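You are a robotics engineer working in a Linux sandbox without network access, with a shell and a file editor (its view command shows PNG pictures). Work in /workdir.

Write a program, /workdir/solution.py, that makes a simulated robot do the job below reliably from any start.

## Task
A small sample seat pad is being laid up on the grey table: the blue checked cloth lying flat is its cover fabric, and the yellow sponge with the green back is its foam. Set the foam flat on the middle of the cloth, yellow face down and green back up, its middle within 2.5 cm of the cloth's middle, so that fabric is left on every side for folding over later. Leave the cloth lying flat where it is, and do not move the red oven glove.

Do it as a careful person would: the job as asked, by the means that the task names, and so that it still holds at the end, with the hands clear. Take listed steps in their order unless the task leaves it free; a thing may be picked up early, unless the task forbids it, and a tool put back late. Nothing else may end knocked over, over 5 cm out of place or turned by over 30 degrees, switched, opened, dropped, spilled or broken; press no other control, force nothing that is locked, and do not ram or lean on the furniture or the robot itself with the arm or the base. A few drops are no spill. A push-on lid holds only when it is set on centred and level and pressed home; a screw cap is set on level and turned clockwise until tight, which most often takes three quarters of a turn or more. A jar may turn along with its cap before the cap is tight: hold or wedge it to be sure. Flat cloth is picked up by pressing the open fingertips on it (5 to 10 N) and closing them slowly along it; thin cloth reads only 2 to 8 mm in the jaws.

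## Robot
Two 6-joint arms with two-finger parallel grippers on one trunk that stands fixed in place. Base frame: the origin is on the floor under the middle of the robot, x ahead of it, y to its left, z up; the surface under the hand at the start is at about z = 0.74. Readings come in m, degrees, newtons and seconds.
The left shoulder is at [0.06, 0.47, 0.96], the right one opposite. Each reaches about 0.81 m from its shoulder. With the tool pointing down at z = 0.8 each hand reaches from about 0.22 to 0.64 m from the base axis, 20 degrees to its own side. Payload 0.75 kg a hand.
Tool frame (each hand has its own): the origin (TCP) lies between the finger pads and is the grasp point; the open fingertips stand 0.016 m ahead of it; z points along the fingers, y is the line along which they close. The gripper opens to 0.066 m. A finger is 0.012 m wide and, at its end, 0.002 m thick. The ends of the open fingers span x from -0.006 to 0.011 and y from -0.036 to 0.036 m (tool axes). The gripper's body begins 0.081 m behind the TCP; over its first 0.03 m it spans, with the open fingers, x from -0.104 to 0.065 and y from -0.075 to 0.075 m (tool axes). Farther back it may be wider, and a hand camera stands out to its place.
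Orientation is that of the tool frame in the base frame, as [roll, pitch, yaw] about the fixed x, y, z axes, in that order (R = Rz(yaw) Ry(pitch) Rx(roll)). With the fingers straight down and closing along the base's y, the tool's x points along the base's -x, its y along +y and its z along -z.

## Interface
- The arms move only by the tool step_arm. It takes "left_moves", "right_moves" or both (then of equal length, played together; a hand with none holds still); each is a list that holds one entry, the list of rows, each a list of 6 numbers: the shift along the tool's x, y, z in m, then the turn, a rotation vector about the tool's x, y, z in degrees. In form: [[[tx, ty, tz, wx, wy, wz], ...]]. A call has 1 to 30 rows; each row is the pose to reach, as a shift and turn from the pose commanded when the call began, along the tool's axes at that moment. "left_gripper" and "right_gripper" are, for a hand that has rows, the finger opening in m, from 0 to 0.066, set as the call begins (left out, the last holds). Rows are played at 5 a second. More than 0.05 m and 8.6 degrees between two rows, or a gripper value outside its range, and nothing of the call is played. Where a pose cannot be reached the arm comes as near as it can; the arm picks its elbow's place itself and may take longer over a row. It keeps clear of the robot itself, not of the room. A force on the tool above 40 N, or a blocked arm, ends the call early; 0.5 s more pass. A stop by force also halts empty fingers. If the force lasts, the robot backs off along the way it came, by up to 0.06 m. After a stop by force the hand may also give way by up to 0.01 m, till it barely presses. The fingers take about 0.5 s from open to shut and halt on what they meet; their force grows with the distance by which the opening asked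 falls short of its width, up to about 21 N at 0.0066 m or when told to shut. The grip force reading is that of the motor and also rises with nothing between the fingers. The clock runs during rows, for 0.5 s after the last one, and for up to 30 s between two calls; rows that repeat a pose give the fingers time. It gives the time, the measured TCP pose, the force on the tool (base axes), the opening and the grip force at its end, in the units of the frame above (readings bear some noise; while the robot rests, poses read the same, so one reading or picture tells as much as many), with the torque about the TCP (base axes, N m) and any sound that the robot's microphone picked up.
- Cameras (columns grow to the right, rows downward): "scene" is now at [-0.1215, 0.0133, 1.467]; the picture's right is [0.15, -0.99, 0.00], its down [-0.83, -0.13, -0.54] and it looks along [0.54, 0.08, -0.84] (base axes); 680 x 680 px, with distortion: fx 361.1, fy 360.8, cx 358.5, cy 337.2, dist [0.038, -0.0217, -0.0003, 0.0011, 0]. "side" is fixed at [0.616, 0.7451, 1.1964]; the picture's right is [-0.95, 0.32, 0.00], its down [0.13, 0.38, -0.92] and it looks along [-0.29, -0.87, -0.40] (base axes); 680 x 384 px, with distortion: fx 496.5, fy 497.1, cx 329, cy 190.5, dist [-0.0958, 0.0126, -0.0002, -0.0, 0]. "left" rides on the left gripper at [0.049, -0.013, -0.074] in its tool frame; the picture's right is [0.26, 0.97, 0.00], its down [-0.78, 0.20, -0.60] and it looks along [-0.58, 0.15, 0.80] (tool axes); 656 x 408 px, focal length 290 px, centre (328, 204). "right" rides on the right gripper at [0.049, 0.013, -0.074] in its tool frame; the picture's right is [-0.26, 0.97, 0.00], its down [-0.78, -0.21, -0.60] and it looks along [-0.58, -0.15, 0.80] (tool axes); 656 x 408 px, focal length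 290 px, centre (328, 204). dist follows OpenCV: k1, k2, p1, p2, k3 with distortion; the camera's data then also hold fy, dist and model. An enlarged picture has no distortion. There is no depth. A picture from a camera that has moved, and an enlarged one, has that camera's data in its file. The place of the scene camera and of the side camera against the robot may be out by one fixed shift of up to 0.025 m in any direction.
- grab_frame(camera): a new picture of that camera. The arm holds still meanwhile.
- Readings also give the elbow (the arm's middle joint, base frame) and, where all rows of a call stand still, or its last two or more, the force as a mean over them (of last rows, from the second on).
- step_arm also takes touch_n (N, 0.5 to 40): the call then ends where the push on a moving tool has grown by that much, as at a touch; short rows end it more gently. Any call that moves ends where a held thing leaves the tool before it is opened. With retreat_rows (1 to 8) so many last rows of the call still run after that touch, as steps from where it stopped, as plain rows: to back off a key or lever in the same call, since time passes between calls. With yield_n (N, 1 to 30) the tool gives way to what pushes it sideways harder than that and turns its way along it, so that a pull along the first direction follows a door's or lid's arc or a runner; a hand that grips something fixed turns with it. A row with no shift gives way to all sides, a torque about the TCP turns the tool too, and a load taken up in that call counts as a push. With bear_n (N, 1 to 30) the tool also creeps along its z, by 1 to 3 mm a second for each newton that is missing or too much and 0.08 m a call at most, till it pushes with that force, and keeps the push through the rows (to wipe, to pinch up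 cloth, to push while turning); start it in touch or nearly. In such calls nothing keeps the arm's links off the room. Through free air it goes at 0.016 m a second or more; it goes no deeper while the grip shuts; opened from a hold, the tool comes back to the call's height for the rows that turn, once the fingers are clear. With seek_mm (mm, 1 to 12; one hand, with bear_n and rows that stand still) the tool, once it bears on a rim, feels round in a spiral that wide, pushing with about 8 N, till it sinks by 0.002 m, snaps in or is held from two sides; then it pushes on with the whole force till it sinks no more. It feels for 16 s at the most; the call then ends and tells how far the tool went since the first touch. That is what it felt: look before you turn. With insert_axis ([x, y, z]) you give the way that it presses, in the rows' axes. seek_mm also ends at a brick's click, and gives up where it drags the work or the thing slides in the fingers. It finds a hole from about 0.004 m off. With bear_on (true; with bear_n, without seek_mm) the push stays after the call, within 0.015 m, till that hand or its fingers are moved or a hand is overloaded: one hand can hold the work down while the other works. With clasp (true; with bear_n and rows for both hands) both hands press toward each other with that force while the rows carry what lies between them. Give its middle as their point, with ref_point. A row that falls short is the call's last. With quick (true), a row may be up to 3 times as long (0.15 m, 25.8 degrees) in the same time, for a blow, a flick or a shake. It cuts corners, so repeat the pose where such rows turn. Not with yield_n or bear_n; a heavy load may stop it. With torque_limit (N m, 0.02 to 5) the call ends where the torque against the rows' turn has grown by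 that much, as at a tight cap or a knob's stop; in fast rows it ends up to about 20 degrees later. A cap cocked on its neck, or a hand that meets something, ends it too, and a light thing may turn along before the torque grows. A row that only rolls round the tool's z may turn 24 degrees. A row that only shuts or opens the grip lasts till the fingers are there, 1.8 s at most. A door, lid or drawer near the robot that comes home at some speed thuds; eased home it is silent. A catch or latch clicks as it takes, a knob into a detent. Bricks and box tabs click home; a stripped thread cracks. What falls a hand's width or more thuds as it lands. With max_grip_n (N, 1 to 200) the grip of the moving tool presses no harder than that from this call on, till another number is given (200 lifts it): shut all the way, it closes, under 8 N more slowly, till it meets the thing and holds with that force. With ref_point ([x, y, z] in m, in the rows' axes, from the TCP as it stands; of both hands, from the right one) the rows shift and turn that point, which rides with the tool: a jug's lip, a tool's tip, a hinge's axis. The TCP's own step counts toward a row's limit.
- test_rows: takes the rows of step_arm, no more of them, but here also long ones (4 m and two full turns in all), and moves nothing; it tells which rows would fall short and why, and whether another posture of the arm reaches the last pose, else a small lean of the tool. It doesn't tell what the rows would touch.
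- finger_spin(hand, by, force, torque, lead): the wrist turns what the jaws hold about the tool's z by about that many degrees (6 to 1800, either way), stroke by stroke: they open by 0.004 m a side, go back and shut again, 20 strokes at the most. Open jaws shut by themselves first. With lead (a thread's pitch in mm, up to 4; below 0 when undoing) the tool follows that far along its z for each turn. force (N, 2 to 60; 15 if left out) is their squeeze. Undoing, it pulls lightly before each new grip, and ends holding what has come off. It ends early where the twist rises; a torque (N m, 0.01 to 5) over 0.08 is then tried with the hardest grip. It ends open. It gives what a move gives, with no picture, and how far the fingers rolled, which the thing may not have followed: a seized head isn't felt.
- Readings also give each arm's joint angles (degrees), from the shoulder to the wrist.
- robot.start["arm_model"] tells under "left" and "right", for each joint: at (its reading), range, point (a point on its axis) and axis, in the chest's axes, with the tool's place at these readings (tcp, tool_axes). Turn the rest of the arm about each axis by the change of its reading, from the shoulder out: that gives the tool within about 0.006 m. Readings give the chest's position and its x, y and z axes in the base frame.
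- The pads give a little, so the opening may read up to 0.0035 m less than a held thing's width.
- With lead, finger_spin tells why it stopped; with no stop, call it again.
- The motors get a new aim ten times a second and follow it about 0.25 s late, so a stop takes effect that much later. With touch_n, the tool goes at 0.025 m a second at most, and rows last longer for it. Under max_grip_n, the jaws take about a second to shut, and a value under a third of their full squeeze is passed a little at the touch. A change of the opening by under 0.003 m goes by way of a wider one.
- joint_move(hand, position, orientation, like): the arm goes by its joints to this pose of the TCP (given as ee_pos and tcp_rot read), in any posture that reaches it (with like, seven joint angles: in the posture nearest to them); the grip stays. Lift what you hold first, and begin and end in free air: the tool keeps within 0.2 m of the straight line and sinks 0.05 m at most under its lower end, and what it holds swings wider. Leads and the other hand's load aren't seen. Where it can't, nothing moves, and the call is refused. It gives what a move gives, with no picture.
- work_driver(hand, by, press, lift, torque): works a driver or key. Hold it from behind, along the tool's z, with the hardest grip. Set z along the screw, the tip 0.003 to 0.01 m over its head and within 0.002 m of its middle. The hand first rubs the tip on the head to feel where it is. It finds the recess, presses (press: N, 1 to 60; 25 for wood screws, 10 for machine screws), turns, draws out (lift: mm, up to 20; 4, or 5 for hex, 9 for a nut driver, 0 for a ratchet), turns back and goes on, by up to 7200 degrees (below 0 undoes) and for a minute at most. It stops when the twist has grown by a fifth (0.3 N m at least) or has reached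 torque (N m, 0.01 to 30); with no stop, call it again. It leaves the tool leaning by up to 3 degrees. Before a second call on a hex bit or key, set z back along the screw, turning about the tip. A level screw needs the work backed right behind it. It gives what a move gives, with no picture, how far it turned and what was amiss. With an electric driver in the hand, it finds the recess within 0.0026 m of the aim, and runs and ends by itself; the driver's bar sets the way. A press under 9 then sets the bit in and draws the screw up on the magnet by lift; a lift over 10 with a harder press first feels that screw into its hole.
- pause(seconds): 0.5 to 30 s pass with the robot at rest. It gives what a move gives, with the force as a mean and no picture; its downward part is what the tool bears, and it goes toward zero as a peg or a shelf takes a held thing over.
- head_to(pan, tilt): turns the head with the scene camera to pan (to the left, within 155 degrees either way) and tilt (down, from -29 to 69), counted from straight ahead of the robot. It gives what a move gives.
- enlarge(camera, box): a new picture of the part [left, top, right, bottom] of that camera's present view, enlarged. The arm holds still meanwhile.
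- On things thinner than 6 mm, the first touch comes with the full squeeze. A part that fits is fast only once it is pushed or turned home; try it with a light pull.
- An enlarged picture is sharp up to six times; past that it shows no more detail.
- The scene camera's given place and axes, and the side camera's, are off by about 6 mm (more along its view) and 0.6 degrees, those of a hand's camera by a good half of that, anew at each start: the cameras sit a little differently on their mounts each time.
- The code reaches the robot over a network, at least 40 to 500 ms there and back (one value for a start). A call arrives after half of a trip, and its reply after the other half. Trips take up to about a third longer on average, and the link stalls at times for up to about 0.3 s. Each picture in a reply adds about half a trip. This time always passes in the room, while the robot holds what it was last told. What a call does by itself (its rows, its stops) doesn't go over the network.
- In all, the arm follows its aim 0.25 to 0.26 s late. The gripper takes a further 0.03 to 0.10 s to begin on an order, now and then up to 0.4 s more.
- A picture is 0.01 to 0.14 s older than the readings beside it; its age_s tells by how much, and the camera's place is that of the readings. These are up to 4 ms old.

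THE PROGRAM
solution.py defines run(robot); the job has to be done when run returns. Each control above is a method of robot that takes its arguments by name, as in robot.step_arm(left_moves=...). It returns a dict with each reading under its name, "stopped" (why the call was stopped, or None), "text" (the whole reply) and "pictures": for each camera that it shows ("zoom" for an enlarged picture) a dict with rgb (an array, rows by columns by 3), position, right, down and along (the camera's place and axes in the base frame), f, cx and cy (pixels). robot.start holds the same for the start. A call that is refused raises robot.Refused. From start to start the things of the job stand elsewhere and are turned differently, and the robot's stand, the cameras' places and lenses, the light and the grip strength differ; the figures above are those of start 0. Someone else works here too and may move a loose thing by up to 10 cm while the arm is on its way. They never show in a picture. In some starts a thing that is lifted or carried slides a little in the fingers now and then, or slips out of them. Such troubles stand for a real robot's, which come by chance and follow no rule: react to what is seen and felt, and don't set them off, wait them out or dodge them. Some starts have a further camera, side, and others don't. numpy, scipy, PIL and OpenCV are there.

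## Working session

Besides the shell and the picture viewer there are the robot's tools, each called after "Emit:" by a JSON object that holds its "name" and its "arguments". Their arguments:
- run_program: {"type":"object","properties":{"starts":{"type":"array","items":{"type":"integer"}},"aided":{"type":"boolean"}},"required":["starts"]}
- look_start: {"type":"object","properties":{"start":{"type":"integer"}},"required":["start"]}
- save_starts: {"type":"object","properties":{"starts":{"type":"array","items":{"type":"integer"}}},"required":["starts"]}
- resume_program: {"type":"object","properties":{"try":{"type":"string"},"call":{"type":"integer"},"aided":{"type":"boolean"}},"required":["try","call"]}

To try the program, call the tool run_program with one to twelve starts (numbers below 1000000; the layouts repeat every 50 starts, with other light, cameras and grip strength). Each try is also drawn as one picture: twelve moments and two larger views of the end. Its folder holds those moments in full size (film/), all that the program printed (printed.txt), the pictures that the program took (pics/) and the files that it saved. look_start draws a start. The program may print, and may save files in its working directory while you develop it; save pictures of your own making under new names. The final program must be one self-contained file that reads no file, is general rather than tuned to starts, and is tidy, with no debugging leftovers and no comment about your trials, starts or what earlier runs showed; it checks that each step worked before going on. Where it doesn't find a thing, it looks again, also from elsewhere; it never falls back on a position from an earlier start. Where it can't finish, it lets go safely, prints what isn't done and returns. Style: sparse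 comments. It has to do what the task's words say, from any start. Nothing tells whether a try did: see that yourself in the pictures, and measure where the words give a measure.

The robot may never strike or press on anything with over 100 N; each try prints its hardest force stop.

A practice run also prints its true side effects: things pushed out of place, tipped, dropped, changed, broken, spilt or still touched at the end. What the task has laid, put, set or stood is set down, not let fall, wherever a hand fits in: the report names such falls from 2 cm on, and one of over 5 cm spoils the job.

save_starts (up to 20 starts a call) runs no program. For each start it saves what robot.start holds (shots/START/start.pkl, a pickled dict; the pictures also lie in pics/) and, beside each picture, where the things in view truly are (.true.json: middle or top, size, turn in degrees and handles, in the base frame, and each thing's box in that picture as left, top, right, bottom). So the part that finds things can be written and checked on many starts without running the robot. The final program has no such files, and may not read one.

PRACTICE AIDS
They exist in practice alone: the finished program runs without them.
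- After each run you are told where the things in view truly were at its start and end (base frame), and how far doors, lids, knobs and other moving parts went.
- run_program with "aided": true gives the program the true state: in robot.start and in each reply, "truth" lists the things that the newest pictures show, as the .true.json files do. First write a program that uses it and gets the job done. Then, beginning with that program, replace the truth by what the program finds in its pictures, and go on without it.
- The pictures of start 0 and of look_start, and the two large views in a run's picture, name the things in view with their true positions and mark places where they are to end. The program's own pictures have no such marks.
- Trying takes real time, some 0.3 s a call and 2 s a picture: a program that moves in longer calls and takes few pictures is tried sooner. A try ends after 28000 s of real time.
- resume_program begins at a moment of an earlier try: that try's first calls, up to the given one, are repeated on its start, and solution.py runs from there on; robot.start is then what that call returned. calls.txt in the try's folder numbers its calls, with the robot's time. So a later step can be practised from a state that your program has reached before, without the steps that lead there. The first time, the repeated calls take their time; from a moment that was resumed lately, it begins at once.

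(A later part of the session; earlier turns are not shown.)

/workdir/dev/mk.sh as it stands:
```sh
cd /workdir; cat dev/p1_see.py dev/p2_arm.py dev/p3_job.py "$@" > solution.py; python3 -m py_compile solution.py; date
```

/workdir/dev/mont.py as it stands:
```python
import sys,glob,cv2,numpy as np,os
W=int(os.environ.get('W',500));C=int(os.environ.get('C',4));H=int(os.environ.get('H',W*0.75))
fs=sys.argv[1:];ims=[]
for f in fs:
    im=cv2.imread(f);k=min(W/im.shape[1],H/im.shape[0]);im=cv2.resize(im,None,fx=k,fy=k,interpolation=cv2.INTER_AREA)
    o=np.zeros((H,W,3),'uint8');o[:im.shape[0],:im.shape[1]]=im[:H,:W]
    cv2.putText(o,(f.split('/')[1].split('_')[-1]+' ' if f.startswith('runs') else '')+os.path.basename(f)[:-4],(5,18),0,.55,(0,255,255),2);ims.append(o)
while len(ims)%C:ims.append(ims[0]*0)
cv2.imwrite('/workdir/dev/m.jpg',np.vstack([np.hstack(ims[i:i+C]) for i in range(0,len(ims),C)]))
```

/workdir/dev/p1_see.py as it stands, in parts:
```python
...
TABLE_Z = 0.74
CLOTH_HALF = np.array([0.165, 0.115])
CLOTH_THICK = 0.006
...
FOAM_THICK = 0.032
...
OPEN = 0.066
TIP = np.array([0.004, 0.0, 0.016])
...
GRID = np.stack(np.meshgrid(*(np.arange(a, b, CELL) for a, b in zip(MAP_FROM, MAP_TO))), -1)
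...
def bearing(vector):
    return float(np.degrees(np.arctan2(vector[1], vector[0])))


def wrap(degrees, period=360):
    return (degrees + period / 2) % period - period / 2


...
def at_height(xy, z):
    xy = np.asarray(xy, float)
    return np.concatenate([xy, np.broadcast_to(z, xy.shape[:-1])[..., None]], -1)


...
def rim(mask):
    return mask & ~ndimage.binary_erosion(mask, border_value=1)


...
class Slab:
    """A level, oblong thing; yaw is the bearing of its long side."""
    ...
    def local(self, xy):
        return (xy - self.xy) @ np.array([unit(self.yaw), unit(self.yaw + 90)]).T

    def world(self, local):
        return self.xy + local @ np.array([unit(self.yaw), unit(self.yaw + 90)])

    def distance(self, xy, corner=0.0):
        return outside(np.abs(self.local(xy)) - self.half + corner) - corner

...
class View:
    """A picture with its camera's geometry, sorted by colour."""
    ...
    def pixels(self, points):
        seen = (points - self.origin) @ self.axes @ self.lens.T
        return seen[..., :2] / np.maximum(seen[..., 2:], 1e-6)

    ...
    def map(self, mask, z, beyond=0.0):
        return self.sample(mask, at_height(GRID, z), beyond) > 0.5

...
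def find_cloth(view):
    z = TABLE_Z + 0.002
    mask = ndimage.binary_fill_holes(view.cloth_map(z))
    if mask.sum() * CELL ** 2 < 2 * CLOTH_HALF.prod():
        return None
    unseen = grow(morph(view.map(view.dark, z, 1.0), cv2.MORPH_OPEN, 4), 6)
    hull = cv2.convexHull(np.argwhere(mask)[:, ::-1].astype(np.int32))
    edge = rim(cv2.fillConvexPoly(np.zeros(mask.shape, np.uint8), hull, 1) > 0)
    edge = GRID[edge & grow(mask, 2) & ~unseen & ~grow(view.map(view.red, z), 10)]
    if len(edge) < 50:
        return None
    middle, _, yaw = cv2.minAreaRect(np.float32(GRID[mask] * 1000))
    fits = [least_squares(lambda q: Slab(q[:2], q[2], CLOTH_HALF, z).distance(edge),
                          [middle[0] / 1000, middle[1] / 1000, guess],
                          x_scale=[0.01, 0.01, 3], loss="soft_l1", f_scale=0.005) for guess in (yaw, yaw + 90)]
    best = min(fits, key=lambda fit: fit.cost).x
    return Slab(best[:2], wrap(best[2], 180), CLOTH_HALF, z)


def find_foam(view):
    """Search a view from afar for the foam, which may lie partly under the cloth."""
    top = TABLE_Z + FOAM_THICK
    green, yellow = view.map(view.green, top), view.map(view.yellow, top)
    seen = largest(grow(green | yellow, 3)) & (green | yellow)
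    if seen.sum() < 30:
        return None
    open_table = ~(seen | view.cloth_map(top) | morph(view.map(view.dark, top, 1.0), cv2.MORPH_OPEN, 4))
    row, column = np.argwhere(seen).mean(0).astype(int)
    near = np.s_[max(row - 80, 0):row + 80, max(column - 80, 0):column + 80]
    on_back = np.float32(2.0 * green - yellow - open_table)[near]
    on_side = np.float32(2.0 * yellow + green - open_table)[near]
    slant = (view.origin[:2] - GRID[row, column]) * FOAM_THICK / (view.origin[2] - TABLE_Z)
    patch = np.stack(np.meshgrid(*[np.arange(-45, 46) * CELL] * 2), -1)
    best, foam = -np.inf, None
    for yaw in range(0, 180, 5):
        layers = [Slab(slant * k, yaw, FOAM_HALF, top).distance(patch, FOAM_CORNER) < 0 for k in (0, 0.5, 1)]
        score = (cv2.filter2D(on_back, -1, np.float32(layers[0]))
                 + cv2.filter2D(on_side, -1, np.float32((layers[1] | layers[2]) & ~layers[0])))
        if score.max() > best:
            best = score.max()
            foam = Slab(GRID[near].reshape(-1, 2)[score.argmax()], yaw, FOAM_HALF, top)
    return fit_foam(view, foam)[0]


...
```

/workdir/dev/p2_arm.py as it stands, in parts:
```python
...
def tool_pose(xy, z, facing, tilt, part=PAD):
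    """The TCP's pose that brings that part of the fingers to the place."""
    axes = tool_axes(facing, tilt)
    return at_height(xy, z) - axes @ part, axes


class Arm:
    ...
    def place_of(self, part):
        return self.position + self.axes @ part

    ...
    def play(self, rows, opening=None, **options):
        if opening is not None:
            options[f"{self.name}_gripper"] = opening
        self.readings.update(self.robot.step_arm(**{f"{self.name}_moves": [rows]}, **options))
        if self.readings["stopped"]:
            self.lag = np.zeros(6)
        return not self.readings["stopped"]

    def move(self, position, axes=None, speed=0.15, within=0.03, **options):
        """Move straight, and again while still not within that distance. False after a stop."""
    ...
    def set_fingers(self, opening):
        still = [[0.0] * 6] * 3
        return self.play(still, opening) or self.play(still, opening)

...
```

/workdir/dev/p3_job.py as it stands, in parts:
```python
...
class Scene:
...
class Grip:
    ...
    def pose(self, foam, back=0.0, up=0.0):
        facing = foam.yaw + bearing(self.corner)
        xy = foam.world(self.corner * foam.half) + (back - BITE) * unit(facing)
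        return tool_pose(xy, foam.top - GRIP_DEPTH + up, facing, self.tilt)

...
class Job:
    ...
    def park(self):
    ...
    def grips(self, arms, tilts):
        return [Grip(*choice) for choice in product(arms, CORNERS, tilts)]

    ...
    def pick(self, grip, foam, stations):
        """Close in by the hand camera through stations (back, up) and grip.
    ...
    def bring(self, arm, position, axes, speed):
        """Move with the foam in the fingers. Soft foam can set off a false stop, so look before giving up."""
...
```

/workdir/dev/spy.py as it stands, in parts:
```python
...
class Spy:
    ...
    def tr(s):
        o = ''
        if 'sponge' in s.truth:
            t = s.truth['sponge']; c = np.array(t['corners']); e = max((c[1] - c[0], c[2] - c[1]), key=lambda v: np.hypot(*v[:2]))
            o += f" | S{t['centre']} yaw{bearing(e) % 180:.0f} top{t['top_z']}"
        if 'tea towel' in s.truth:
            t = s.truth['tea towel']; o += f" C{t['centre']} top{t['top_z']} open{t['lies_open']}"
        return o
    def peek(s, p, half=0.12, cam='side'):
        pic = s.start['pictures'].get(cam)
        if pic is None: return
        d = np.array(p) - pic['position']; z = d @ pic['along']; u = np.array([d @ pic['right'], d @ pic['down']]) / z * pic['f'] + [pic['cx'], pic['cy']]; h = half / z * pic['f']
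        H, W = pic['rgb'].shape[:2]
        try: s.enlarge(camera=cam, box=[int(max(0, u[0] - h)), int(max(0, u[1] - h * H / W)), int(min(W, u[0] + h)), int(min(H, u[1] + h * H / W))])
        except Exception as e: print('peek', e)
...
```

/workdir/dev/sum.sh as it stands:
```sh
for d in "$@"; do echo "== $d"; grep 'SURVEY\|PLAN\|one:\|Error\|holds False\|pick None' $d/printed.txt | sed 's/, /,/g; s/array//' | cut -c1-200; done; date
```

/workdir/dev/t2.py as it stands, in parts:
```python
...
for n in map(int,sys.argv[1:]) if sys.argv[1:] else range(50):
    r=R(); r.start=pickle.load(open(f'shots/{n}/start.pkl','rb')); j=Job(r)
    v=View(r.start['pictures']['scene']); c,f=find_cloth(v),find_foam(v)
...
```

```bash
cd /workdir && sh dev/sum.sh runs/013_*
```

```text
== runs/013_start14
SURVEY cloth [0.4767 0.0072] 0.3 rel [-158.6  123.1] bare 0.76 true [-152.  130.   12.]  | S[0.314,0.132,0.76] yaw91 top0.781 C[0.466,0.002,0.748] top0.79 open0.26
PLAN plan_draw ('left',135,0,([0.3177,0.2004]),0,7) cpu 0.1
SURVEY cloth [0.4548 0.0446] -13.8 rel [-132.2  152.2] bare 0.77 true [-125.  160.   15.]  | S[0.319,0.2,0.762] yaw82 top0.784 C[0.444,0.04,0.747] top0.789 open0.26
PLAN plan_draw ('left',129,0,([0.3417,0.2745]),0,8) cpu 0.1
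SURVEY cloth [0.4343 0.0892] -29.8 rel [-87.9 186. ] bare 0.74 true [-80. 186.  15.]  | S[0.344,0.276,0.761] yaw67 top0.782 C[0.424,0.09,0.746] top0.792 open0.25
PLAN plan_draw ('left',112,0,([0.3837,0.3402]),0,7) cpu 0.1
SURVEY cloth [0.4274 0.1346] -43.6 rel [-38.8 201.1] bare 0.76 true [-34. 200.  16.]  | S[0.385,0.337,0.762] yaw55 top0.783 C[0.419,0.137,0.746] top0.79 open0.26
PLAN plan_draw ('left',100,0,([0.4403,0.39  ]),0,7) cpu 0.1
SURVEY cloth [0.4308 0.1811] -56.5 rel [ 10.4 200.8] bare 0.76 true [ 13. 201.  14.]  | S[0.439,0.385,0.76] yaw41 top0.781 C[0.426,0.184,0.746] top0.788 open0.26
PLAN plan_draw ('left',86,0,([0.5038,0.4233]),0,7) cpu 0.1
SURVEY cloth [0.4474 0.2195] -68.7 rel [ 59.6 193.1] bare 0.77 true [ 56. 195.  16.]  | S[0.501,0.416,0.762] yaw29 top0.784 C[0.445,0.221,0.746] top0.788 open0.26
PLAN plan_draw ('left',74,0,([0.5722,0.438 ]),0,7) cpu 0.1
SURVEY cloth [0.4732 0.255 ] -80.8 rel [102.8 174.1] bare 0.77 true [ 97. 178.  19.]  | S[0.568,0.433,0.764] yaw16 top0.789 C[0.471,0.255,0.745] top0.79 open0.26
PLAN plan_draw ('left',62,0,([0.5632,0.508 ]),0,8) cpu 0.1
SURVEY cloth [0.4807 0.3071] -71.3 rel [ 21.1 145.4] bare 0.38 true [ 74. 183. -34.]  | S[0.554,0.495,0.708] yaw19 top0.738 C[0.48,0.312,0.742] top0.757 open0.26
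PLAN plan_draw ('left',-113,40,([0.6249,0.4941]),0,55) cpu 0.1
  = pick None
Not done: the foam is not on the cloth's middle.
== runs/013_start15
SURVEY cloth [ 0.3747 -0.108 ] 0.1 rel [-62.2 323.4] bare 1.0 true [-65. 330.  13.]  | S[0.305,0.228,0.756] yaw90 top0.772 C[0.37,-0.102,0.743] top0.756 open0.26
PLAN plan_carry ('left',134,15,([ 0.3747,-0.108 ]),1,80) cpu 0.0
SURVEY cloth [ 0.3747 -0.108 ] 0.1 rel [-7.5  3.5] bare 1.0 true [-5.  8. 17.]  | S[0.365,-0.094,0.76] yaw87 top0.776 C[0.37,-0.102,0.743] top0.756 open0.26
Done: the foam lies on the middle of the cloth.
== runs/013_start17
SURVEY cloth [ 0.4039 -0.1002] -0.3 rel [-91.8 373. ] bare 1.0 true [-90. 380.  13.]  | S[0.33,0.278,0.756] yaw90 top0.772 C[0.42,-0.102,0.743] top0.756 open0.26
PLAN plan_carry ('left',-136,30,([ 0.4039,-0.1002]),-90,132) cpu 0.0
SURVEY cloth [ 0.4048 -0.1008] -0.1 rel [9.8 2.3] bare 1.0 true [15.  4. 17.]  | S[0.435,-0.098,0.76] yaw3 top0.776 C[0.42,-0.102,0.743] top0.756 open0.26
Done: the foam lies on the middle of the cloth.
== runs/013_start22
SURVEY cloth [ 0.4524 -0.1874] 0.8 rel [-163.2  320.7] bare 1.0 true [-162.  328.   13.]  | S[0.308,0.126,0.756] yaw90 top0.772 C[0.47,-0.202,0.743] top0.756 open0.26
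PLAN plan_carry ('right',-135,15,([ 0.4524,-0.1874]),0,64) cpu 0.0
SURVEY cloth [ 0.4529 -0.1875] 0.7 rel [-1.6 10.6] bare 1.0 true [ 5. 11. 17.]  | S[0.475,-0.191,0.76] yaw94 top0.776 C[0.47,-0.202,0.743] top0.756 open0.26
Done: the foam lies on the middle of the cloth.
== runs/013_start29
SURVEY cloth [ 0.372 -0.16 ] 0.8 rel [ 23.6 397.9] bare 1.0 true [ 25. 406.  13.]  | S[0.395,0.254,0.756] yaw90 top0.772 C[0.37,-0.152,0.743] top0.756 open0.26
PLAN plan_carry ('left',135,0,([0.35,0.04]),1,52) cpu 0.2
SURVEY cloth [ 0.3725 -0.16  ] 0.9 rel [-16.6 198.4] bare 1.0 true [-16. 203.  13.]  | S[0.354,0.051,0.756] yaw89 top0.772 C[0.37,-0.152,0.743] top0.756 open0.26
PLAN plan_carry ('right',-136,0,([ 0.3725,-0.16  ]),1,45) cpu 0.0
SURVEY cloth [ 0.3723 -0.1603] 0.5 rel [3.2 4.5] bare 1.0 true [ 6.  8. 17.]  | S[0.376,-0.144,0.76] yaw96 top0.776 C[0.37,-0.152,0.743] top0.756 open0.26
Done: the foam lies on the middle of the cloth.
== runs/013_start42
SURVEY cloth [ 0.3724 -0.1372] 0.6 rel [ 53.4 189.6] bare 1.0 true [ 58. 194.  13.]  | S[0.429,0.043,0.756] yaw90 top0.772 C[0.371,-0.151,0.743] top0.765 open0.26
PLAN plan_carry ('right',-135,15,([ 0.3724,-0.1372]),1,61) cpu 0.0
SURVEY cloth [ 0.3724 -0.1372] 0.5 rel [-2.7 -1.8] bare 1.0 true [ 3.  0. 17.]  | S[0.374,-0.151,0.76] yaw93 top0.776 C[0.371,-0.151,0.743] top0.765 open0.26
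Done: the foam lies on the middle of the cloth.
== runs/013_start46
SURVEY cloth [ 0.4235 -0.0949] -0.4 rel [-37.8  74.2] bare 0.13 true [-24.  82.   5.]  | S[0.395,-0.017,0.756] yaw90 top0.772 C[0.419,-0.099,0.751] top0.785 open0.24
PLAN plan_draw ('left',45,30,([0.3867,0.0994]),0,38) cpu 0.1
  = holds False
SURVEY cloth [ 0.4163 -0.0922] 3.7 rel [-51.9  62.1] bare 0.13 true [-34.  72.   7.]  | S[0.373,-0.026,0.756] yaw89 top0.772 C[0.407,-0.098,0.749] top0.783 open0.24
PLAN plan_draw ('left',45,40,([0.3561,0.0996]),0,48) cpu 0.1
  = holds False
  = pick None
SURVEY cloth [ 0.3946 -0.0981] 9.8 rel [-52.3  52.5] bare 0.07 true [-41.  63.   7.]  | S[0.351,-0.042,0.756] yaw88 top0.772 C[0.392,-0.105,0.749] top0.785 open0.24
PLAN plan_draw ('left',133,15,([0.3184,0.0924]),0,50) cpu 0.1
  = holds False
  = pick None
SURVEY cloth [ 0.4048 -0.0991] 8.0 rel [-27.5  63.8] bare 0.0 true [-31.  60.   7.]  | S[0.371,-0.047,0.756] yaw93 top0.772 C[0.402,-0.107,0.749] top0.783 open0.23
PLAN plan_draw ('left',138,15,([0.3612,0.0786]),0,59) cpu 0.1
  = holds False
  = pick None
SURVEY cloth [ 0.4023 -0.101 ] 8.9 rel [-44.8  44.2] bare 0.0 true [-34.  57.   7.]  | S[0.367,-0.053,0.756] yaw99 top0.772 C[0.401,-0.11,0.749] top0.784 open0.23
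PLAN plan_draw ('left',54,40,([0.335 ,0.0865]),0,62) cpu 0.1
  = holds False
  = pick None
SURVEY cloth [ 0.378  -0.1134] 16.3 rel [-45.   41.1] bare 0.0 true [-41.  53.   7.]  | S[0.343,-0.067,0.756] yaw94 top0.772 C[0.384,-0.12,0.749] top0.783 open0.24
PLAN plan_draw ('right',136,40,([ 0.4047,-0.3171]),0,61) cpu 0.1
  = holds False
SURVEY cloth [ 0.5138 -0.2676] 75.8 rel [-50.6  -4.2] bare 0.0 true [-56.  -6.   6.]  | S[0.47,-0.274,0.756] yaw161 top0.772 C[0.526,-0.268,0.75] top0.784 open0.23
PLAN plan_draw ('right',-152,15,([ 0.7007,-0.332 ]),0,80) cpu 0.1
  = holds False
  = pick None
SURVEY cloth [ 0.5286 -0.254 ] 74.6 rel [-54.3  -6.1] bare 0.0 true [-59.  -3.   7.]  | S[0.481,-0.261,0.756] yaw160 top0.772 C[0.54,-0.258,0.749] top0.782 open0.24
PLAN plan_draw ('right',115,40,([ 0.6226,-0.5208]),0,80) cpu 0.1
  = pick None
Not done: the foam is not on the cloth's middle.
== runs/013_start7
SURVEY cloth [ 0.423 -0.103] -1.0 rel [-121.    94.5] bare 0.39 true [-105.  103.    8.]  | S[0.313,0.003,0.756] yaw90 top0.772 C[0.418,-0.1,0.748] top0.783 open0.25
PLAN plan_draw ('left',135,15,([0.3039,0.0964]),0,12) cpu 0.1
SURVEY cloth [ 0.4177 -0.1023] -0.5 rel [-106.5  191.7] bare 0.99 true [-95. 202.  13.]  | S[0.324,0.104,0.756] yaw88 top0.772 C[0.419,-0.098,0.743] top0.767 open0.26
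PLAN plan_carry ('right',-137,15,([ 0.4177,-0.1023]),1,67) cpu 0.0
SURVEY cloth [ 0.4186 -0.1023] -0.3 rel [-6.1  5.2] bare 0.97 true [11. 10. 17.]  | S[0.43,-0.088,0.76] yaw92 top0.776 C[0.419,-0.098,0.743] top0.767 open0.26
Done: the foam lies on the middle of the cloth.
== runs/013_start8
SURVEY cloth [ 0.402  -0.0756] -0.7 rel [  7.4 130.6] bare 0.82 true [ 15. 140.  14.]  | S[0.435,0.046,0.761] yaw91 top0.781 C[0.42,-0.094,0.747] top0.786 open0.25
PLAN plan_draw ('left',132,0,([0.4102,0.12  ]),0,6) cpu 0.1
  = holds False
  = pick None
SURVEY cloth [ 0.4027 -0.0751] -0.7 rel [ 10.4 128.3] bare 0.8 true [ 20. 138.  13.]  | S[0.441,0.044,0.76] yaw84 top0.779 C[0.421,-0.094,0.747] top0.786 open0.25
PLAN plan_draw ('left',128,0,([0.4139,0.1232]),0,7) cpu 0.1
SURVEY cloth [ 0.3921 -0.0091] -8.7 rel [ 22.2 128.3] bare 0.79 true [ 35. 136.  11.]  | S[0.442,0.112,0.758] yaw81 top0.776 C[0.407,-0.024,0.747] top0.786 open0.26
PLAN plan_draw ('left',125,0,([0.4242,0.1835]),0,6) cpu 0.1
SURVEY cloth [0.3861 0.0557] -15.2 rel [ 36.8 123.8] bare 0.8 true [ 50. 131.  11.]  | S[0.451,0.174,0.758] yaw73 top0.775 C[0.401,0.043,0.747] top0.787 open0.25
PLAN plan_draw ('left',119,0,([0.44  ,0.2422]),0,6) cpu 0.0
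SURVEY cloth [0.3959 0.1136] -19.2 rel [ 45.7 123.8] bare 0.79 true [ 58. 130.  12.]  | S[0.467,0.232,0.76] yaw70 top0.779 C[0.409,0.102,0.748] top0.792 open0.24
PLAN plan_draw ('left',115,0,([0.463 ,0.2988]),0,6) cpu 0.0
SURVEY cloth [0.3972 0.1726] -26.9 rel [ 63.4 118.1] bare 0.8 true [ 77. 123.  11.]  | S[0.486,0.286,0.76] yaw62 top0.78 C[0.409,0.163,0.749] top0.805 open0.24
PLAN plan_draw ('left',106,0,([0.4878,0.3441]),0,6) cpu 0.0
SURVEY cloth [0.4055 0.2267] -36.9 rel [ 85.8 110.2] bare 0.86 true [ 95. 109.  13.]  | S[0.514,0.33,0.762] yaw55 top0.784 C[0.419,0.221,0.749] top0.796 open0.24
PLAN plan_draw ('left',99,0,([0.5244,0.3809]),0,5) cpu 0.1
SURVEY cloth [0.4282 0.2677] -46.6 rel [ 93.2 107.1] bare 0.82 true [108.  98.  17.]  | S[0.546,0.368,0.762] yaw47 top0.783 C[0.438,0.27,0.745] top0.787 open0.22
PLAN plan_draw ('left',89,0,([0.5613,0.4126]),0,5) cpu 0.1
Not done: the foam is not on the cloth's middle.
== runs/013_start9
SURVEY cloth [ 0.404  -0.1371] 0.0 rel [-97.3 307. ] bare 0.99 true [-100.  314.   13.]  | S[0.32,0.162,0.756] yaw90 top0.772 C[0.42,-0.152,0.743] top0.756 open0.26
PLAN plan_carry ('right',-136,30,([ 0.404 ,-0.1371]),-89,116) cpu 0.0
SURVEY cloth [ 0.4051 -0.1371] 0.1 rel [0.7 5.9] bare 1.0 true [ 6.  9. 17.]  | S[0.426,-0.143,0.76] yaw3 top0.776 C[0.42,-0.152,0.743] top0.756 open0.26
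Done: the foam lies on the middle of the cloth.
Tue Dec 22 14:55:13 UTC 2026
```

```bash
cd /workdir && cat > dev/ovl.py <<'EOF'
import pickle,sys
exec(open('dev/p1_see.py').read())
outs=[]
for i,f in enumerate(sys.argv[1:]):
    d=pickle.load(open(f,'rb'));v=View(list(d['pictures'].values())[0]);c,fo=find_cloth(v),find_foam(v)
    im=v.rgb[:,:,::-1].copy()
    im[rim(v.green)]=(255,0,255);im[rim(v.yellow)]=(0,0,255)
    for s,zs in ((c,(0,)),(fo,(0,FOAM_THICK))):
        for z in zs if s else ():
            cv2.polylines(im,[v.pixels(at_height(s.world(np.array([[1,1],[1,-1],[-1,-1],[-1,1]])*s.half),s.top-z)).round().astype(np.int32)],True,(0,255,0),1)
    cv2.imwrite(f'dev/o{i}.png',im)
EOF
ls runs/013_start7/*scene.pkl; python3 dev/ovl.py $(ls runs/013_start7/*scene.pkl | sed -n '2p;6p'); z(){ ls runs/013_start$1/pics/*$2.png | sed -n "$3"; }; W=640 H=480 C=3 python3 dev/mont.py dev/o0.png dev/o1.png $(z 8 zoom '6p') $(z 8 left 4p) $(z 14 left 4p) $(z 46 left 5p)
```

```text
runs/013_start7/c002_scene.pkl
runs/013_start7/c003_scene.pkl
runs/013_start7/c025_scene.pkl
runs/013_start7/c026_scene.pkl
runs/013_start7/c047_scene.pkl
runs/013_start7/c048_scene.pkl
```

View /workdir/dev/m.jpg

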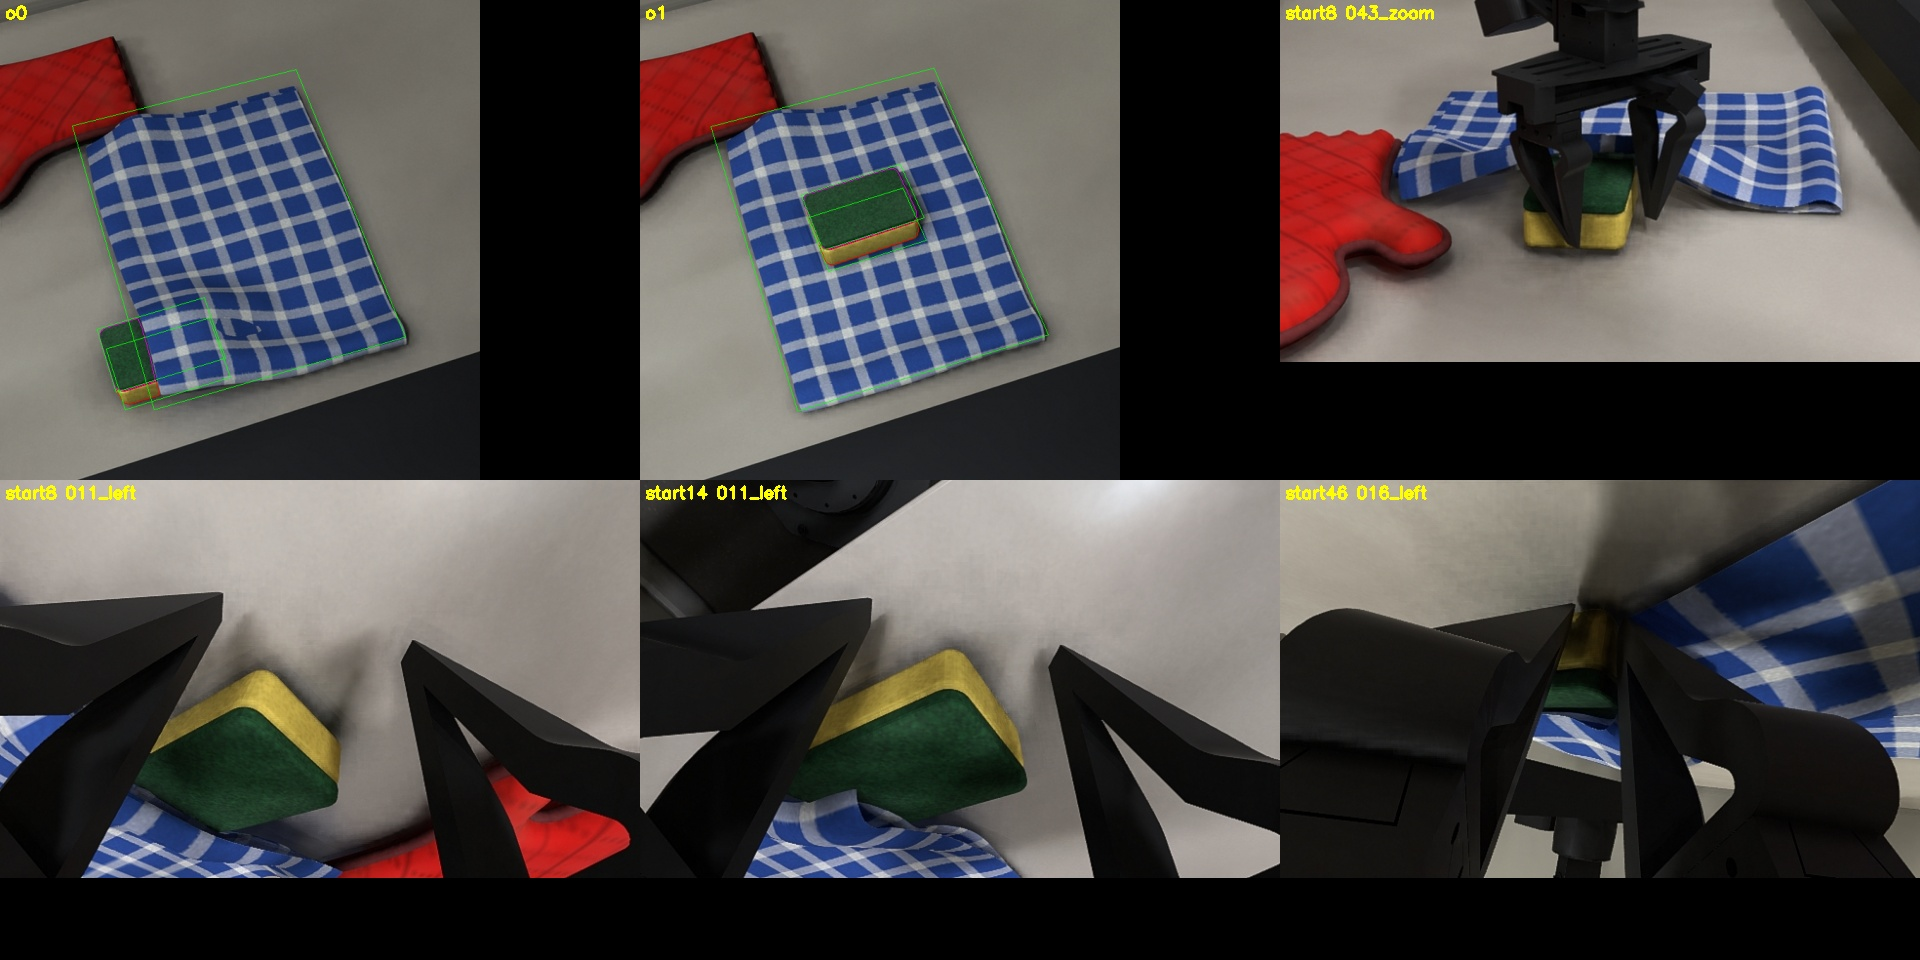

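```bash
cd /workdir && python3 - <<'EOF'
s=open('dev/p1_see.py').read()
a=s.index("    fits = [least_squares(lambda q: Slab"); b=s.index("def find_foam")
s=s[:a]+'''
    def misfit(q):
        return np.r_[Slab(q[:2], q[2], q[3:], z).distance(edge), q[3:] - CLOTH_HALF]

    fits = [least_squares(misfit, [middle[0] / 1000, middle[1] / 1000, guess, *CLOTH_HALF],
                          x_scale=[0.01, 0.01, 3, 0.01, 0.01], loss="soft_l1", f_scale=0.005) for guess in (yaw, yaw + 90)]
    best = min(fits, key=lambda fit: fit.cost).x
    return Slab(best[:2], wrap(best[2], 180), best[3:], z)


'''+s[b:]
s=s.replace("    z = TABLE_Z + 0.002\n    mask","    z = TABLE_Z + CLOTH_THICK / 2\n    mask")
open('dev/p1_see.py','w').write(s)
import pickle
keys={n:round(pickle.load(open(f'shots/{n}/start.pkl','rb'))['pictures']['scene']['f'],1) for n in (18,68,118,32,82,132,2,52,102,8,14,46,25,75,125,49,10,60)}
print(keys,len(set(keys.values())))
open('dev/keys.py','w').write(f"\n\nKEYS = {keys}\ndef which(robot): return min(KEYS, key=lambda n: abs(KEYS[n] - robot.start['pictures']['scene']['f']))\n")
EOF
cat > dev/e9.py <<'EOF'


def run(robot):
    n = which(robot)
    robot = Spy(robot)
    job = Job(robot); job.park()
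    L, R = job.arms
    job.readings.update(robot.head_to(pan=0, tilt=55))
    def look(tag):
        v = View(robot.enlarge(camera='scene', box=[190, 190, 590, 490])['pictures']['zoom']); robot.peek([.42, -.1, .78], .3)
        t = robot.truth['tea towel']; print('RES', tag, robot.tr(), t.get('own_corners') or t); return v
    v = look('start'); cloth = find_cloth(v); foam = find_foam(v)
    still = [[0.0] * 6]
    def tip(xy, z, facing): return tool_pose(xy, TABLE_Z + z, facing, 0, TIP)
    def press(arm, xy, facing, force=6, opening=OPEN):
        arm.move(*tip(xy, 0.1, facing), speed=0.2, opening=opening); arm.move(*tip(xy, 0.016, facing), speed=0.08)
        arm.play(still * 12, bear_n=force); robot.peek(arm.position, .2)
    def pinch(arm, xy, facing, inward):
        press(arm, xy, facing)
        d = at_height(inward, 0) @ arm.read_axes
        arm.play([list(np.r_[d * min(k / 5, 1), 0, 0, 0]) for k in range(1, 11)], 0.0, bear_n=6, max_grip_n=30); arm.look(); robot.peek(arm.position, .2)
        print('RES pinch', arm.opening, arm.squeeze)
    if n == 18:
        xy = cloth.world([0, -0.09]); press(R, xy, -90)
        R.move(R.position + [0, -0.12, 0], speed=0.04, bear_n=6, within=1); look('dragged')
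    if n == 68:
        xy = cloth.world([-0.02, -cloth.half[1] + 0.02]); pinch(R, xy, 180, [0, 0.03]); xy = R.place_of(TIP)[:2]
        R.move(*tip(xy + [0, -0.03], 0.03, 180), speed=0.05); look('lifted')
        R.move(*tip(xy + [0, -0.2], 0.03, 180), speed=0.06); look('pulled')
        R.move(*tip(xy + [0, -0.21], 0.015, 180), speed=0.06); R.set_fingers(OPEN)
    if n in (32, 82, 118):
        if n == 82: f = 180; xy0 = cloth.world([-cloth.half[0] + 0.03, 0]); pinch(R, xy0, f, [0, 0])
        else: f = -90; xy0 = cloth.world([-cloth.half[0] + 0.02, 0]); pinch(R, xy0, f, [0.03 * (n == 32), 0])
        for dx, z in ((0.04, 0.06), (0.11, 0.11), (0.22, 0.11)):
            R.move(*tip(xy0 + [dx, 0], z, f), speed=0.08); look(f'up{dx}')
        for dx, z in ((0.11, 0.11), (0.03, 0.06), (0, 0.02)):
            R.move(*tip(xy0 + [dx, 0], z, f), speed=0.08)
        R.set_fingers(OPEN)
    if n == 2:
        xy = cloth.world([0, cloth.half[1] + 0.025]); press(L, xy, 90, 3)
        L.move(L.position + [0, -0.095, 0], speed=0.04, bear_n=3, within=1); look('pushed')
    if n in (8, 14):
        sc = Scene(v, cloth, foam, 0.8, GRID[v.map(v.red, TABLE_Z + .02)][::5])
        xy = cloth.world(np.clip(cloth.local(foam.xy + [0, -0.17]), -cloth.half + .04, cloth.half - .04))
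        press(R, xy, -90, 10)
        g = [g for g in job.grips([L], (15,)) if abs(wrap(foam.yaw + bearing(g.corner) - 135)) < 20][0]
        globals()['SQUEEZE'] = 0.008
        f = job.pick(g, foam, [(0.04, 0.09), (0.02, 0.04)])
        for dy in (0.02, 0.04, 0.08) if f else ():
            job.bring(L, *g.pose(replace(f, xy=f.xy + [0, dy])), 0.03); look(f'pull{dy} {L.squeeze}')
        L.set_fingers(OPEN)
    job.park(); look('end')
    print(' ' * 2600 + '.')
EOF
sh dev/mk.sh dev/spy.py dev/spy2.py dev/keys.py dev/e9.py
```

```text
{18: 343.6, 68: 320.8, 118: 356.9, 32: 311.1, 82: 337.6, 132: 365.8, 2: 339.6, 52: 343.4, 102: 325.4, 8: 367.4, 14: 320.2, 46: 352.1, 25: 366.5, 75: 318.7, 125: 326.9, 49: 317.6, 10: 341.2, 60: 322.3} 18
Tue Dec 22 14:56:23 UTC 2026
```

Emit:
{"name": "run_program", "arguments": {"starts": [18,68,118,32,82,2,8,14], "aided": true}}

```text
start 18: the program ran to its end; ended at 19 s after 15 calls; force stops 0; side effects: tea towel was pushed out of place; picture: runs/014_start18/film.png
truly, at the start (base frame, m): staff table top [0.48, -0.175, 0.74], turned 90.0 degrees; tea towel middle [0.416, -0.103, 0.753], its own corners [[0.58, -0.214, 0.741], [0.578, -0.209, 0.743], [0.572, -0.211, 0.745], [0.567, -0.211, 0.747]], 24% lying open; oven glove middle [0.618, -0.003, 0.754], turned 90.0 degrees
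truly, at the end (base frame, m): staff table top [0.48, -0.175, 0.74], turned 90.0 degrees; tea towel middle [0.421, -0.212, 0.751], its own corners [[0.585, -0.314, 0.741], [0.583, -0.312, 0.743], [0.577, -0.314, 0.744], [0.572, -0.314, 0.746]], 23% lying open
                                                                                                                                                                                                                                                                                                                                                                                                                                                                                                                                                                                                                                                                                                                                                                                                                                                                                                                                                                                                                                                                                                                                                                                                                                                                                                                                                                                                                                                                                                                                                                                                                                                                                                                                                                                                                                                                                                                                                                                                                                                                                                                                                                                                                        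                                                                                                                                                                                                                                                                                                                                                                          .

start 68: the program ran to its end; ended at 33 s after 24 calls; force stops 0; side effects: tea towel was pushed out of place; picture: runs/014_start68/film.png
truly, at the start (base frame, m): staff table top [0.48, -0.175, 0.74], turned 90.0 degrees; tea towel middle [0.416, -0.103, 0.753], its own corners [[0.58, -0.214, 0.741], [0.578, -0.209, 0.743], [0.572, -0.211, 0.745], [0.567, -0.211, 0.747]], 24% lying open; oven glove middle [0.618, -0.003, 0.754], turned 90.0 degrees
truly, at the end (base frame, m): staff table top [0.48, -0.175, 0.74], turned 90.0 degrees; tea towel middle [0.414, -0.304, 0.751], its own corners [[0.57, -0.408, 0.741], [0.572, -0.405, 0.742], [0.567, -0.407, 0.744], [0.56, -0.407, 0.746]], 23% lying open
                                                                                                                                                                                                                                                                                                                                                                                                                                                                                                                                                                                                                                                                                                                                                                                                                                                                                                                                                                                                                                                                                                                                                                                                                                                                                                                              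                                                                                                                                                                                                                                                                                                                                                                                                                                                                                                                                                                                                                                                                                                                                                                                                                                                                                                                                                                                                                                                                                                                                                                                                                                                                    .

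start 118: the program ran to its end; ended at 35 s after 29 calls; force stops 0; side effects: none; picture: runs/014_start118/film.png
truly, at the start (base frame, m): staff table top [0.48, -0.175, 0.74], turned 90.0 degrees; tea towel middle [0.416, -0.103, 0.753], its own corners [[0.58, -0.214, 0.741], [0.578, -0.209, 0.743], [0.572, -0.211, 0.745], [0.567, -0.211, 0.747]], 24% lying open; oven glove middle [0.618, -0.003, 0.754], turned 90.0 degrees
truly, at the end (base frame, m): staff table top [0.48, -0.175, 0.74], turned 90.0 degrees; tea towel middle [0.411, -0.106, 0.752], its own corners [[0.562, -0.222, 0.741], [0.559, -0.218, 0.743], [0.551, -0.219, 0.744], [0.538, -0.219, 0.746]], 23% lying open
                                                                                                                                                                                                                                                                                                                                                                                                                                                                                                                                                                                                                                                                                                                                                                                                                                                                                                                                                                                                                                                                                                                                                                                                                                                                                                                                                                                                                                                                                                                                                                                                                                                                                                                                    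                                                                                                                                                                                                                                                                                                                                                                                                                                                                                                                                                                                                                                                                                                                                                                                                                                                              .

start 32: the program ran to its end; ended at 33 s after 29 calls; force stops 0; side effects: none; picture: runs/014_start32/film.png
truly, at the start (base frame, m): staff table top [0.48, -0.125, 0.74], turned 90.0 degrees; tea towel middle [0.415, -0.052, 0.755], its own corners [[0.58, -0.161, 0.742], [0.578, -0.157, 0.744], [0.572, -0.159, 0.747], [0.567, -0.158, 0.748]], 24% lying open; oven glove middle [0.618, 0.042, 0.754], turned 90.0 degrees
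truly, at the end (base frame, m): staff table top [0.48, -0.125, 0.74], turned 90.0 degrees; tea towel middle [0.412, -0.054, 0.754], its own corners [[0.553, -0.169, 0.741], [0.55, -0.165, 0.743], [0.542, -0.167, 0.744], [0.533, -0.167, 0.746]], 20% lying open
                                                                                                                                                                                                                                                                                                                                                                                                                                                                                                                                                                                                                                                                                                                                                                                                                                                                                                                                                                                                                                                                                                                                                                                                                                                                                                                                                                                                                                                                                                                                                                                                                                                                                                                                                                                                                                                                                                                                                                                                                                                                                                                                                                                                                         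                                                                                                                                                                                                                                                                                                                                                                         .

start 82: the program ran to its end; ended at 42 s after 31 calls; force stops 0; side effects: none; picture: runs/014_start82/film.png
truly, at the start (base frame, m): staff table top [0.48, -0.125, 0.74], turned 90.0 degrees; tea towel middle [0.415, -0.052, 0.755], its own corners [[0.58, -0.161, 0.742], [0.578, -0.157, 0.744], [0.572, -0.159, 0.747], [0.567, -0.158, 0.748]], 24% lying open; oven glove middle [0.618, 0.042, 0.754], turned 90.0 degrees
truly, at the end (base frame, m): staff table top [0.48, -0.125, 0.74], turned 90.0 degrees; tea towel middle [0.408, -0.054, 0.757], its own corners [[0.551, -0.17, 0.741], [0.548, -0.167, 0.743], [0.538, -0.168, 0.744], [0.519, -0.168, 0.746]], 21% lying open
                                                                                                                                                                                                                                                                                                                                                                                                                                                                                                                                                                                                                                                                                                                                                                                                                                                                                                                                                                                                                                                                                                                                                                                                                                                                                                                                                            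                                                                                                                                                                                                                                                                                                                                                                                                                                                                                                                                                                                                                                                                                                                                                                                                                                                                                                                                                                                                                                                                                                                                                                                                                                      .

start 2: the program ran to its end; ended at 21 s after 15 calls; force stops 0; side effects: none; picture: runs/014_start2/film.png
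truly, at the start (base frame, m): sponge middle [0.298, 0.003, 0.756]; staff table top [0.48, -0.125, 0.74], turned 90.0 degrees; tea towel middle [0.418, -0.051, 0.751], its own corners [[0.585, -0.161, 0.741], [0.583, -0.156, 0.743], [0.577, -0.158, 0.744], [0.572, -0.158, 0.746]], 25% lying open; oven glove middle [0.618, 0.064, 0.754], turned 90.0 degrees
truly, at the end (base frame, m): sponge middle [0.298, 0.003, 0.756]; staff table top [0.48, -0.125, 0.74], turned 90.0 degrees; tea towel middle [0.419, -0.065, 0.753], its own corners [[0.585, -0.161, 0.741], [0.583, -0.157, 0.743], [0.577, -0.158, 0.744], [0.572, -0.158, 0.746]], 21% lying open
                                                                                                                                                                                                                                                                                                                                                                                                                                                                                                                                                                                                                                                                                                                                                                                                                                                                                                                                                                                                                                                                                                                                                                                                                                                                                                                                                                                                                                                                                                                                                                                                                                                                                                                                                                                                      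                                                                                                                                                                                                                                                                                                                                                                                                                                                                                                                                                                                                                                                                                                                                                                                            .

start 8: the program ran to its end; ended at 32 s after 25 calls; force stops 0; side effects: none; picture: runs/014_start8/film.png
truly, at the start (base frame, m): sponge middle [0.435, 0.046, 0.761]; staff table top [0.48, -0.175, 0.74], turned 90.0 degrees; tea towel middle [0.42, -0.094, 0.747], its own corners [[0.585, -0.211, 0.741], [0.583, -0.206, 0.743], [0.581, -0.2, 0.744], [0.574, -0.198, 0.746]], 25% lying open; oven glove middle [0.618, 0.135, 0.754], turned 90.0 degrees
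truly, at the end (base frame, m): sponge middle [0.442, 0.044, 0.759]; staff table top [0.48, -0.175, 0.74], turned 90.0 degrees; tea towel middle [0.422, -0.093, 0.747], its own corners [[0.586, -0.21, 0.741], [0.584, -0.205, 0.743], [0.582, -0.199, 0.744], [0.575, -0.197, 0.746]], 26% lying open
                                                                                                                                                                                                                                                                                                                                                                                                                                                                                                                                                                                                                                                                                                                                                                                                                                                                                                                                                                                                                                                                                                                                                                                                                                                                                                                                                                                                                                                                                                                                                                                                                                                                                                                                                                                                                                                                                                                                                                                                                                                                                                                                                                                    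                                                                                                                                                                                                                                                                                                                                                                                                              .

start 14: the program ran to its end; ended at 38 s after 35 calls; force stops 0; side effects: none; picture: runs/014_start14/film.png
truly, at the start (base frame, m): sponge middle [0.314, 0.132, 0.76]; staff table top [0.53, -0.075, 0.74], turned 90.0 degrees; tea towel middle [0.466, 0.002, 0.748], its own corners [[0.633, -0.106, 0.741], [0.631, -0.102, 0.746], [0.625, -0.105, 0.751], [0.62, -0.105, 0.752]], 26% lying open
truly, at the end (base frame, m): sponge middle [0.313, 0.137, 0.758]; staff table top [0.53, -0.075, 0.74], turned 90.0 degrees
                                                                                                                                                                                                                                                                                                                                                                                                                                                                                                                                                                                                                                                                                                                                                                                                                                                                                                                                                                                                                                                                                                                                                                                                                                                                                                                                                                                                                                                                                       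                                                                                                                                                                                                                                                                                                                                                                                                                                                                                                                                                                                                                                                                                                                                                                                                                                                                                                                                                                                                                                                                                                           .
```

```bash
cd /workdir; for d in runs/014_*; do echo $d; grep 'RES\|Error' $d/printed.txt | sed 's/, /,/g; s/0\./\./g' | cut -c1-200; done
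```

```text
runs/014_start118
RES start  C[.416,-.103,.753] top.789 open.24 [[.58,-.214,.741],[.578,-.209,.743],[.572,-.211,.745],[.567,-.211,.747]]
RES pinch .0 18.4
RES up.04  C[.401,-.105,.751] top.789 open.23 [[.552,-.224,.741],[.55,-.22,.743],[.541,-.222,.744],[.528,-.221,.746]]
RES up.11  C[.401,-.105,.751] top.789 open.23 [[.552,-.224,.741],[.55,-.22,.743],[.541,-.222,.744],[.528,-.221,.746]]
RES up.22  C[.401,-.105,.751] top.789 open.23 [[.552,-.224,.741],[.55,-.22,.743],[.541,-.222,.744],[.528,-.221,.746]]
RES end  C[.411,-.106,.752] top.789 open.23 [[.562,-.222,.741],[.559,-.218,.743],[.551,-.219,.744],[.538,-.219,.746]]
runs/014_start14
RES start  | S[.314,.132,.76] yaw91 top.781 C[.466,.002,.748] top.79 open.26 [[.633,-.106,.741],[.631,-.102,.746],[.625,-.105,.751],[.62,-.105,.752]]
RES pull.02 13.6  | S[.314,.145,.759] yaw94 top.778 C[.463,.003,.748] top.79 open.26 [[.629,-.107,.741],[.627,-.103,.745],[.621,-.106,.75],[.616,-.106,.751]]
RES pull.04 11.0  | S[.316,.153,.757] yaw82 top.775 C[.461,.006,.747] top.792 open.25 [[.625,-.108,.745],[.623,-.103,.748],[.617,-.105,.751],[.612,-.104,.752]]
RES pull.08 .1  | S[.313,.137,.758] yaw91 top.775 C[.461,.006,.747] top.792 open.25 [[.625,-.108,.746],[.623,-.103,.748],[.616,-.105,.751],[.611,-.104,.751]]
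RES end  | S[.313,.137,.758] yaw91 top.775 C[.461,.006,.747] top.792 open.25 [[.625,-.108,.746],[.623,-.103,.748],[.616,-.105,.751],[.611,-.104,.751]]
runs/014_start18
RES start  C[.416,-.103,.753] top.789 open.24 [[.58,-.214,.741],[.578,-.209,.743],[.572,-.211,.745],[.567,-.211,.747]]
RES dragged  C[.424,-.205,.751] top.784 open.23 [[.59,-.305,.741],[.589,-.302,.743],[.583,-.305,.744],[.578,-.305,.746]]
RES end  C[.421,-.212,.751] top.783 open.23 [[.585,-.314,.741],[.583,-.312,.743],[.577,-.314,.744],[.572,-.314,.746]]
runs/014_start2
RES start  | S[.298,.003,.756] yaw90 top.772 C[.418,-.051,.751] top.785 open.25 [[.585,-.161,.741],[.583,-.156,.743],[.577,-.158,.744],[.572,-.158,.746]]
RES pushed  | S[.298,.003,.756] yaw90 top.772 C[.419,-.067,.753] top.797 open.2 [[.585,-.161,.741],[.583,-.157,.743],[.577,-.158,.744],[.572,-.158,.746]]
RES end  | S[.298,.003,.756] yaw90 top.772 C[.419,-.065,.753] top.797 open.21 [[.585,-.161,.741],[.583,-.157,.743],[.577,-.158,.744],[.572,-.158,.746]]
runs/014_start32
RES start  C[.415,-.052,.755] top.79 open.24 [[.58,-.161,.742],[.578,-.157,.744],[.572,-.159,.747],[.567,-.158,.748]]
RES pinch .0 19.1
RES up.04  C[.411,-.054,.754] top.79 open.21 [[.553,-.169,.741],[.55,-.165,.743],[.542,-.167,.744],[.533,-.167,.746]]
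RES up.11  C[.411,-.054,.754] top.79 open.21 [[.553,-.169,.741],[.55,-.165,.743],[.542,-.167,.744],[.533,-.167,.746]]
RES up.22  C[.411,-.054,.754] top.79 open.21 [[.553,-.169,.741],[.55,-.165,.743],[.542,-.167,.744],[.533,-.167,.746]]
RES end  C[.412,-.054,.754] top.793 open.2 [[.553,-.169,.741],[.55,-.165,.743],[.542,-.167,.744],[.533,-.167,.746]]
runs/014_start68
RES start  C[.416,-.103,.753] top.789 open.24 [[.58,-.214,.741],[.578,-.209,.743],[.572,-.211,.745],[.567,-.211,.747]]
RES pinch .0041 33.0
RES lifted  C[.41,-.123,.755] top.803 open.22 [[.561,-.236,.751],[.561,-.232,.752],[.556,-.234,.753],[.549,-.234,.759]]
RES pulled  C[.413,-.293,.755] top.809 open.23 [[.566,-.402,.747],[.568,-.398,.747],[.562,-.401,.751],[.553,-.4,.759]]
RES end  C[.414,-.304,.751] top.784 open.23 [[.57,-.408,.741],[.572,-.405,.742],[.567,-.407,.744],[.56,-.407,.746]]
runs/014_start8
RES start  | S[.435,.046,.761] yaw91 top.781 C[.42,-.094,.747] top.786 open.25 [[.585,-.211,.741],[.583,-.206,.743],[.581,-.2,.744],[.574,-.198,.746]]
RES end  | S[.442,.044,.759] yaw85 top.777 C[.422,-.093,.747] top.787 open.26 [[.586,-.21,.741],[.584,-.205,.743],[.582,-.199,.744],[.575,-.197,.746]]
runs/014_start82
RES start  C[.415,-.052,.755] top.79 open.24 [[.58,-.161,.742],[.578,-.157,.744],[.572,-.159,.747],[.567,-.158,.748]]
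RES pinch .0083 28.6
RES up.04  | S[.36,-.049,.761] yaw92 top.782 C[.42,-.054,.76] top.823 open.2 [[.56,-.171,.741],[.558,-.166,.743],[.548,-.169,.744],[.539,-.169,.746]]
RES up.11  | S[.396,-.049,.784] yaw86 top.812 C[.449,-.053,.777] top.867 open.16 [[.56,-.171,.741],[.558,-.166,.743],[.547,-.169,.744],[.539,-.169,.746]]
RES up.22  | S[.466,-.049,.772] yaw79 top.797 C[.492,-.056,.769] top.847 open.11 [[.56,-.171,.741],[.558,-.166,.743],[.547,-.169,.744],[.539,-.169,.746]]
RES end  | S[.351,-.051,.762] yaw92 top.788 C[.408,-.054,.757] top.798 open.21 [[.551,-.17,.741],[.548,-.167,.743],[.538,-.168,.744],[.519,-.168,.746]]
```

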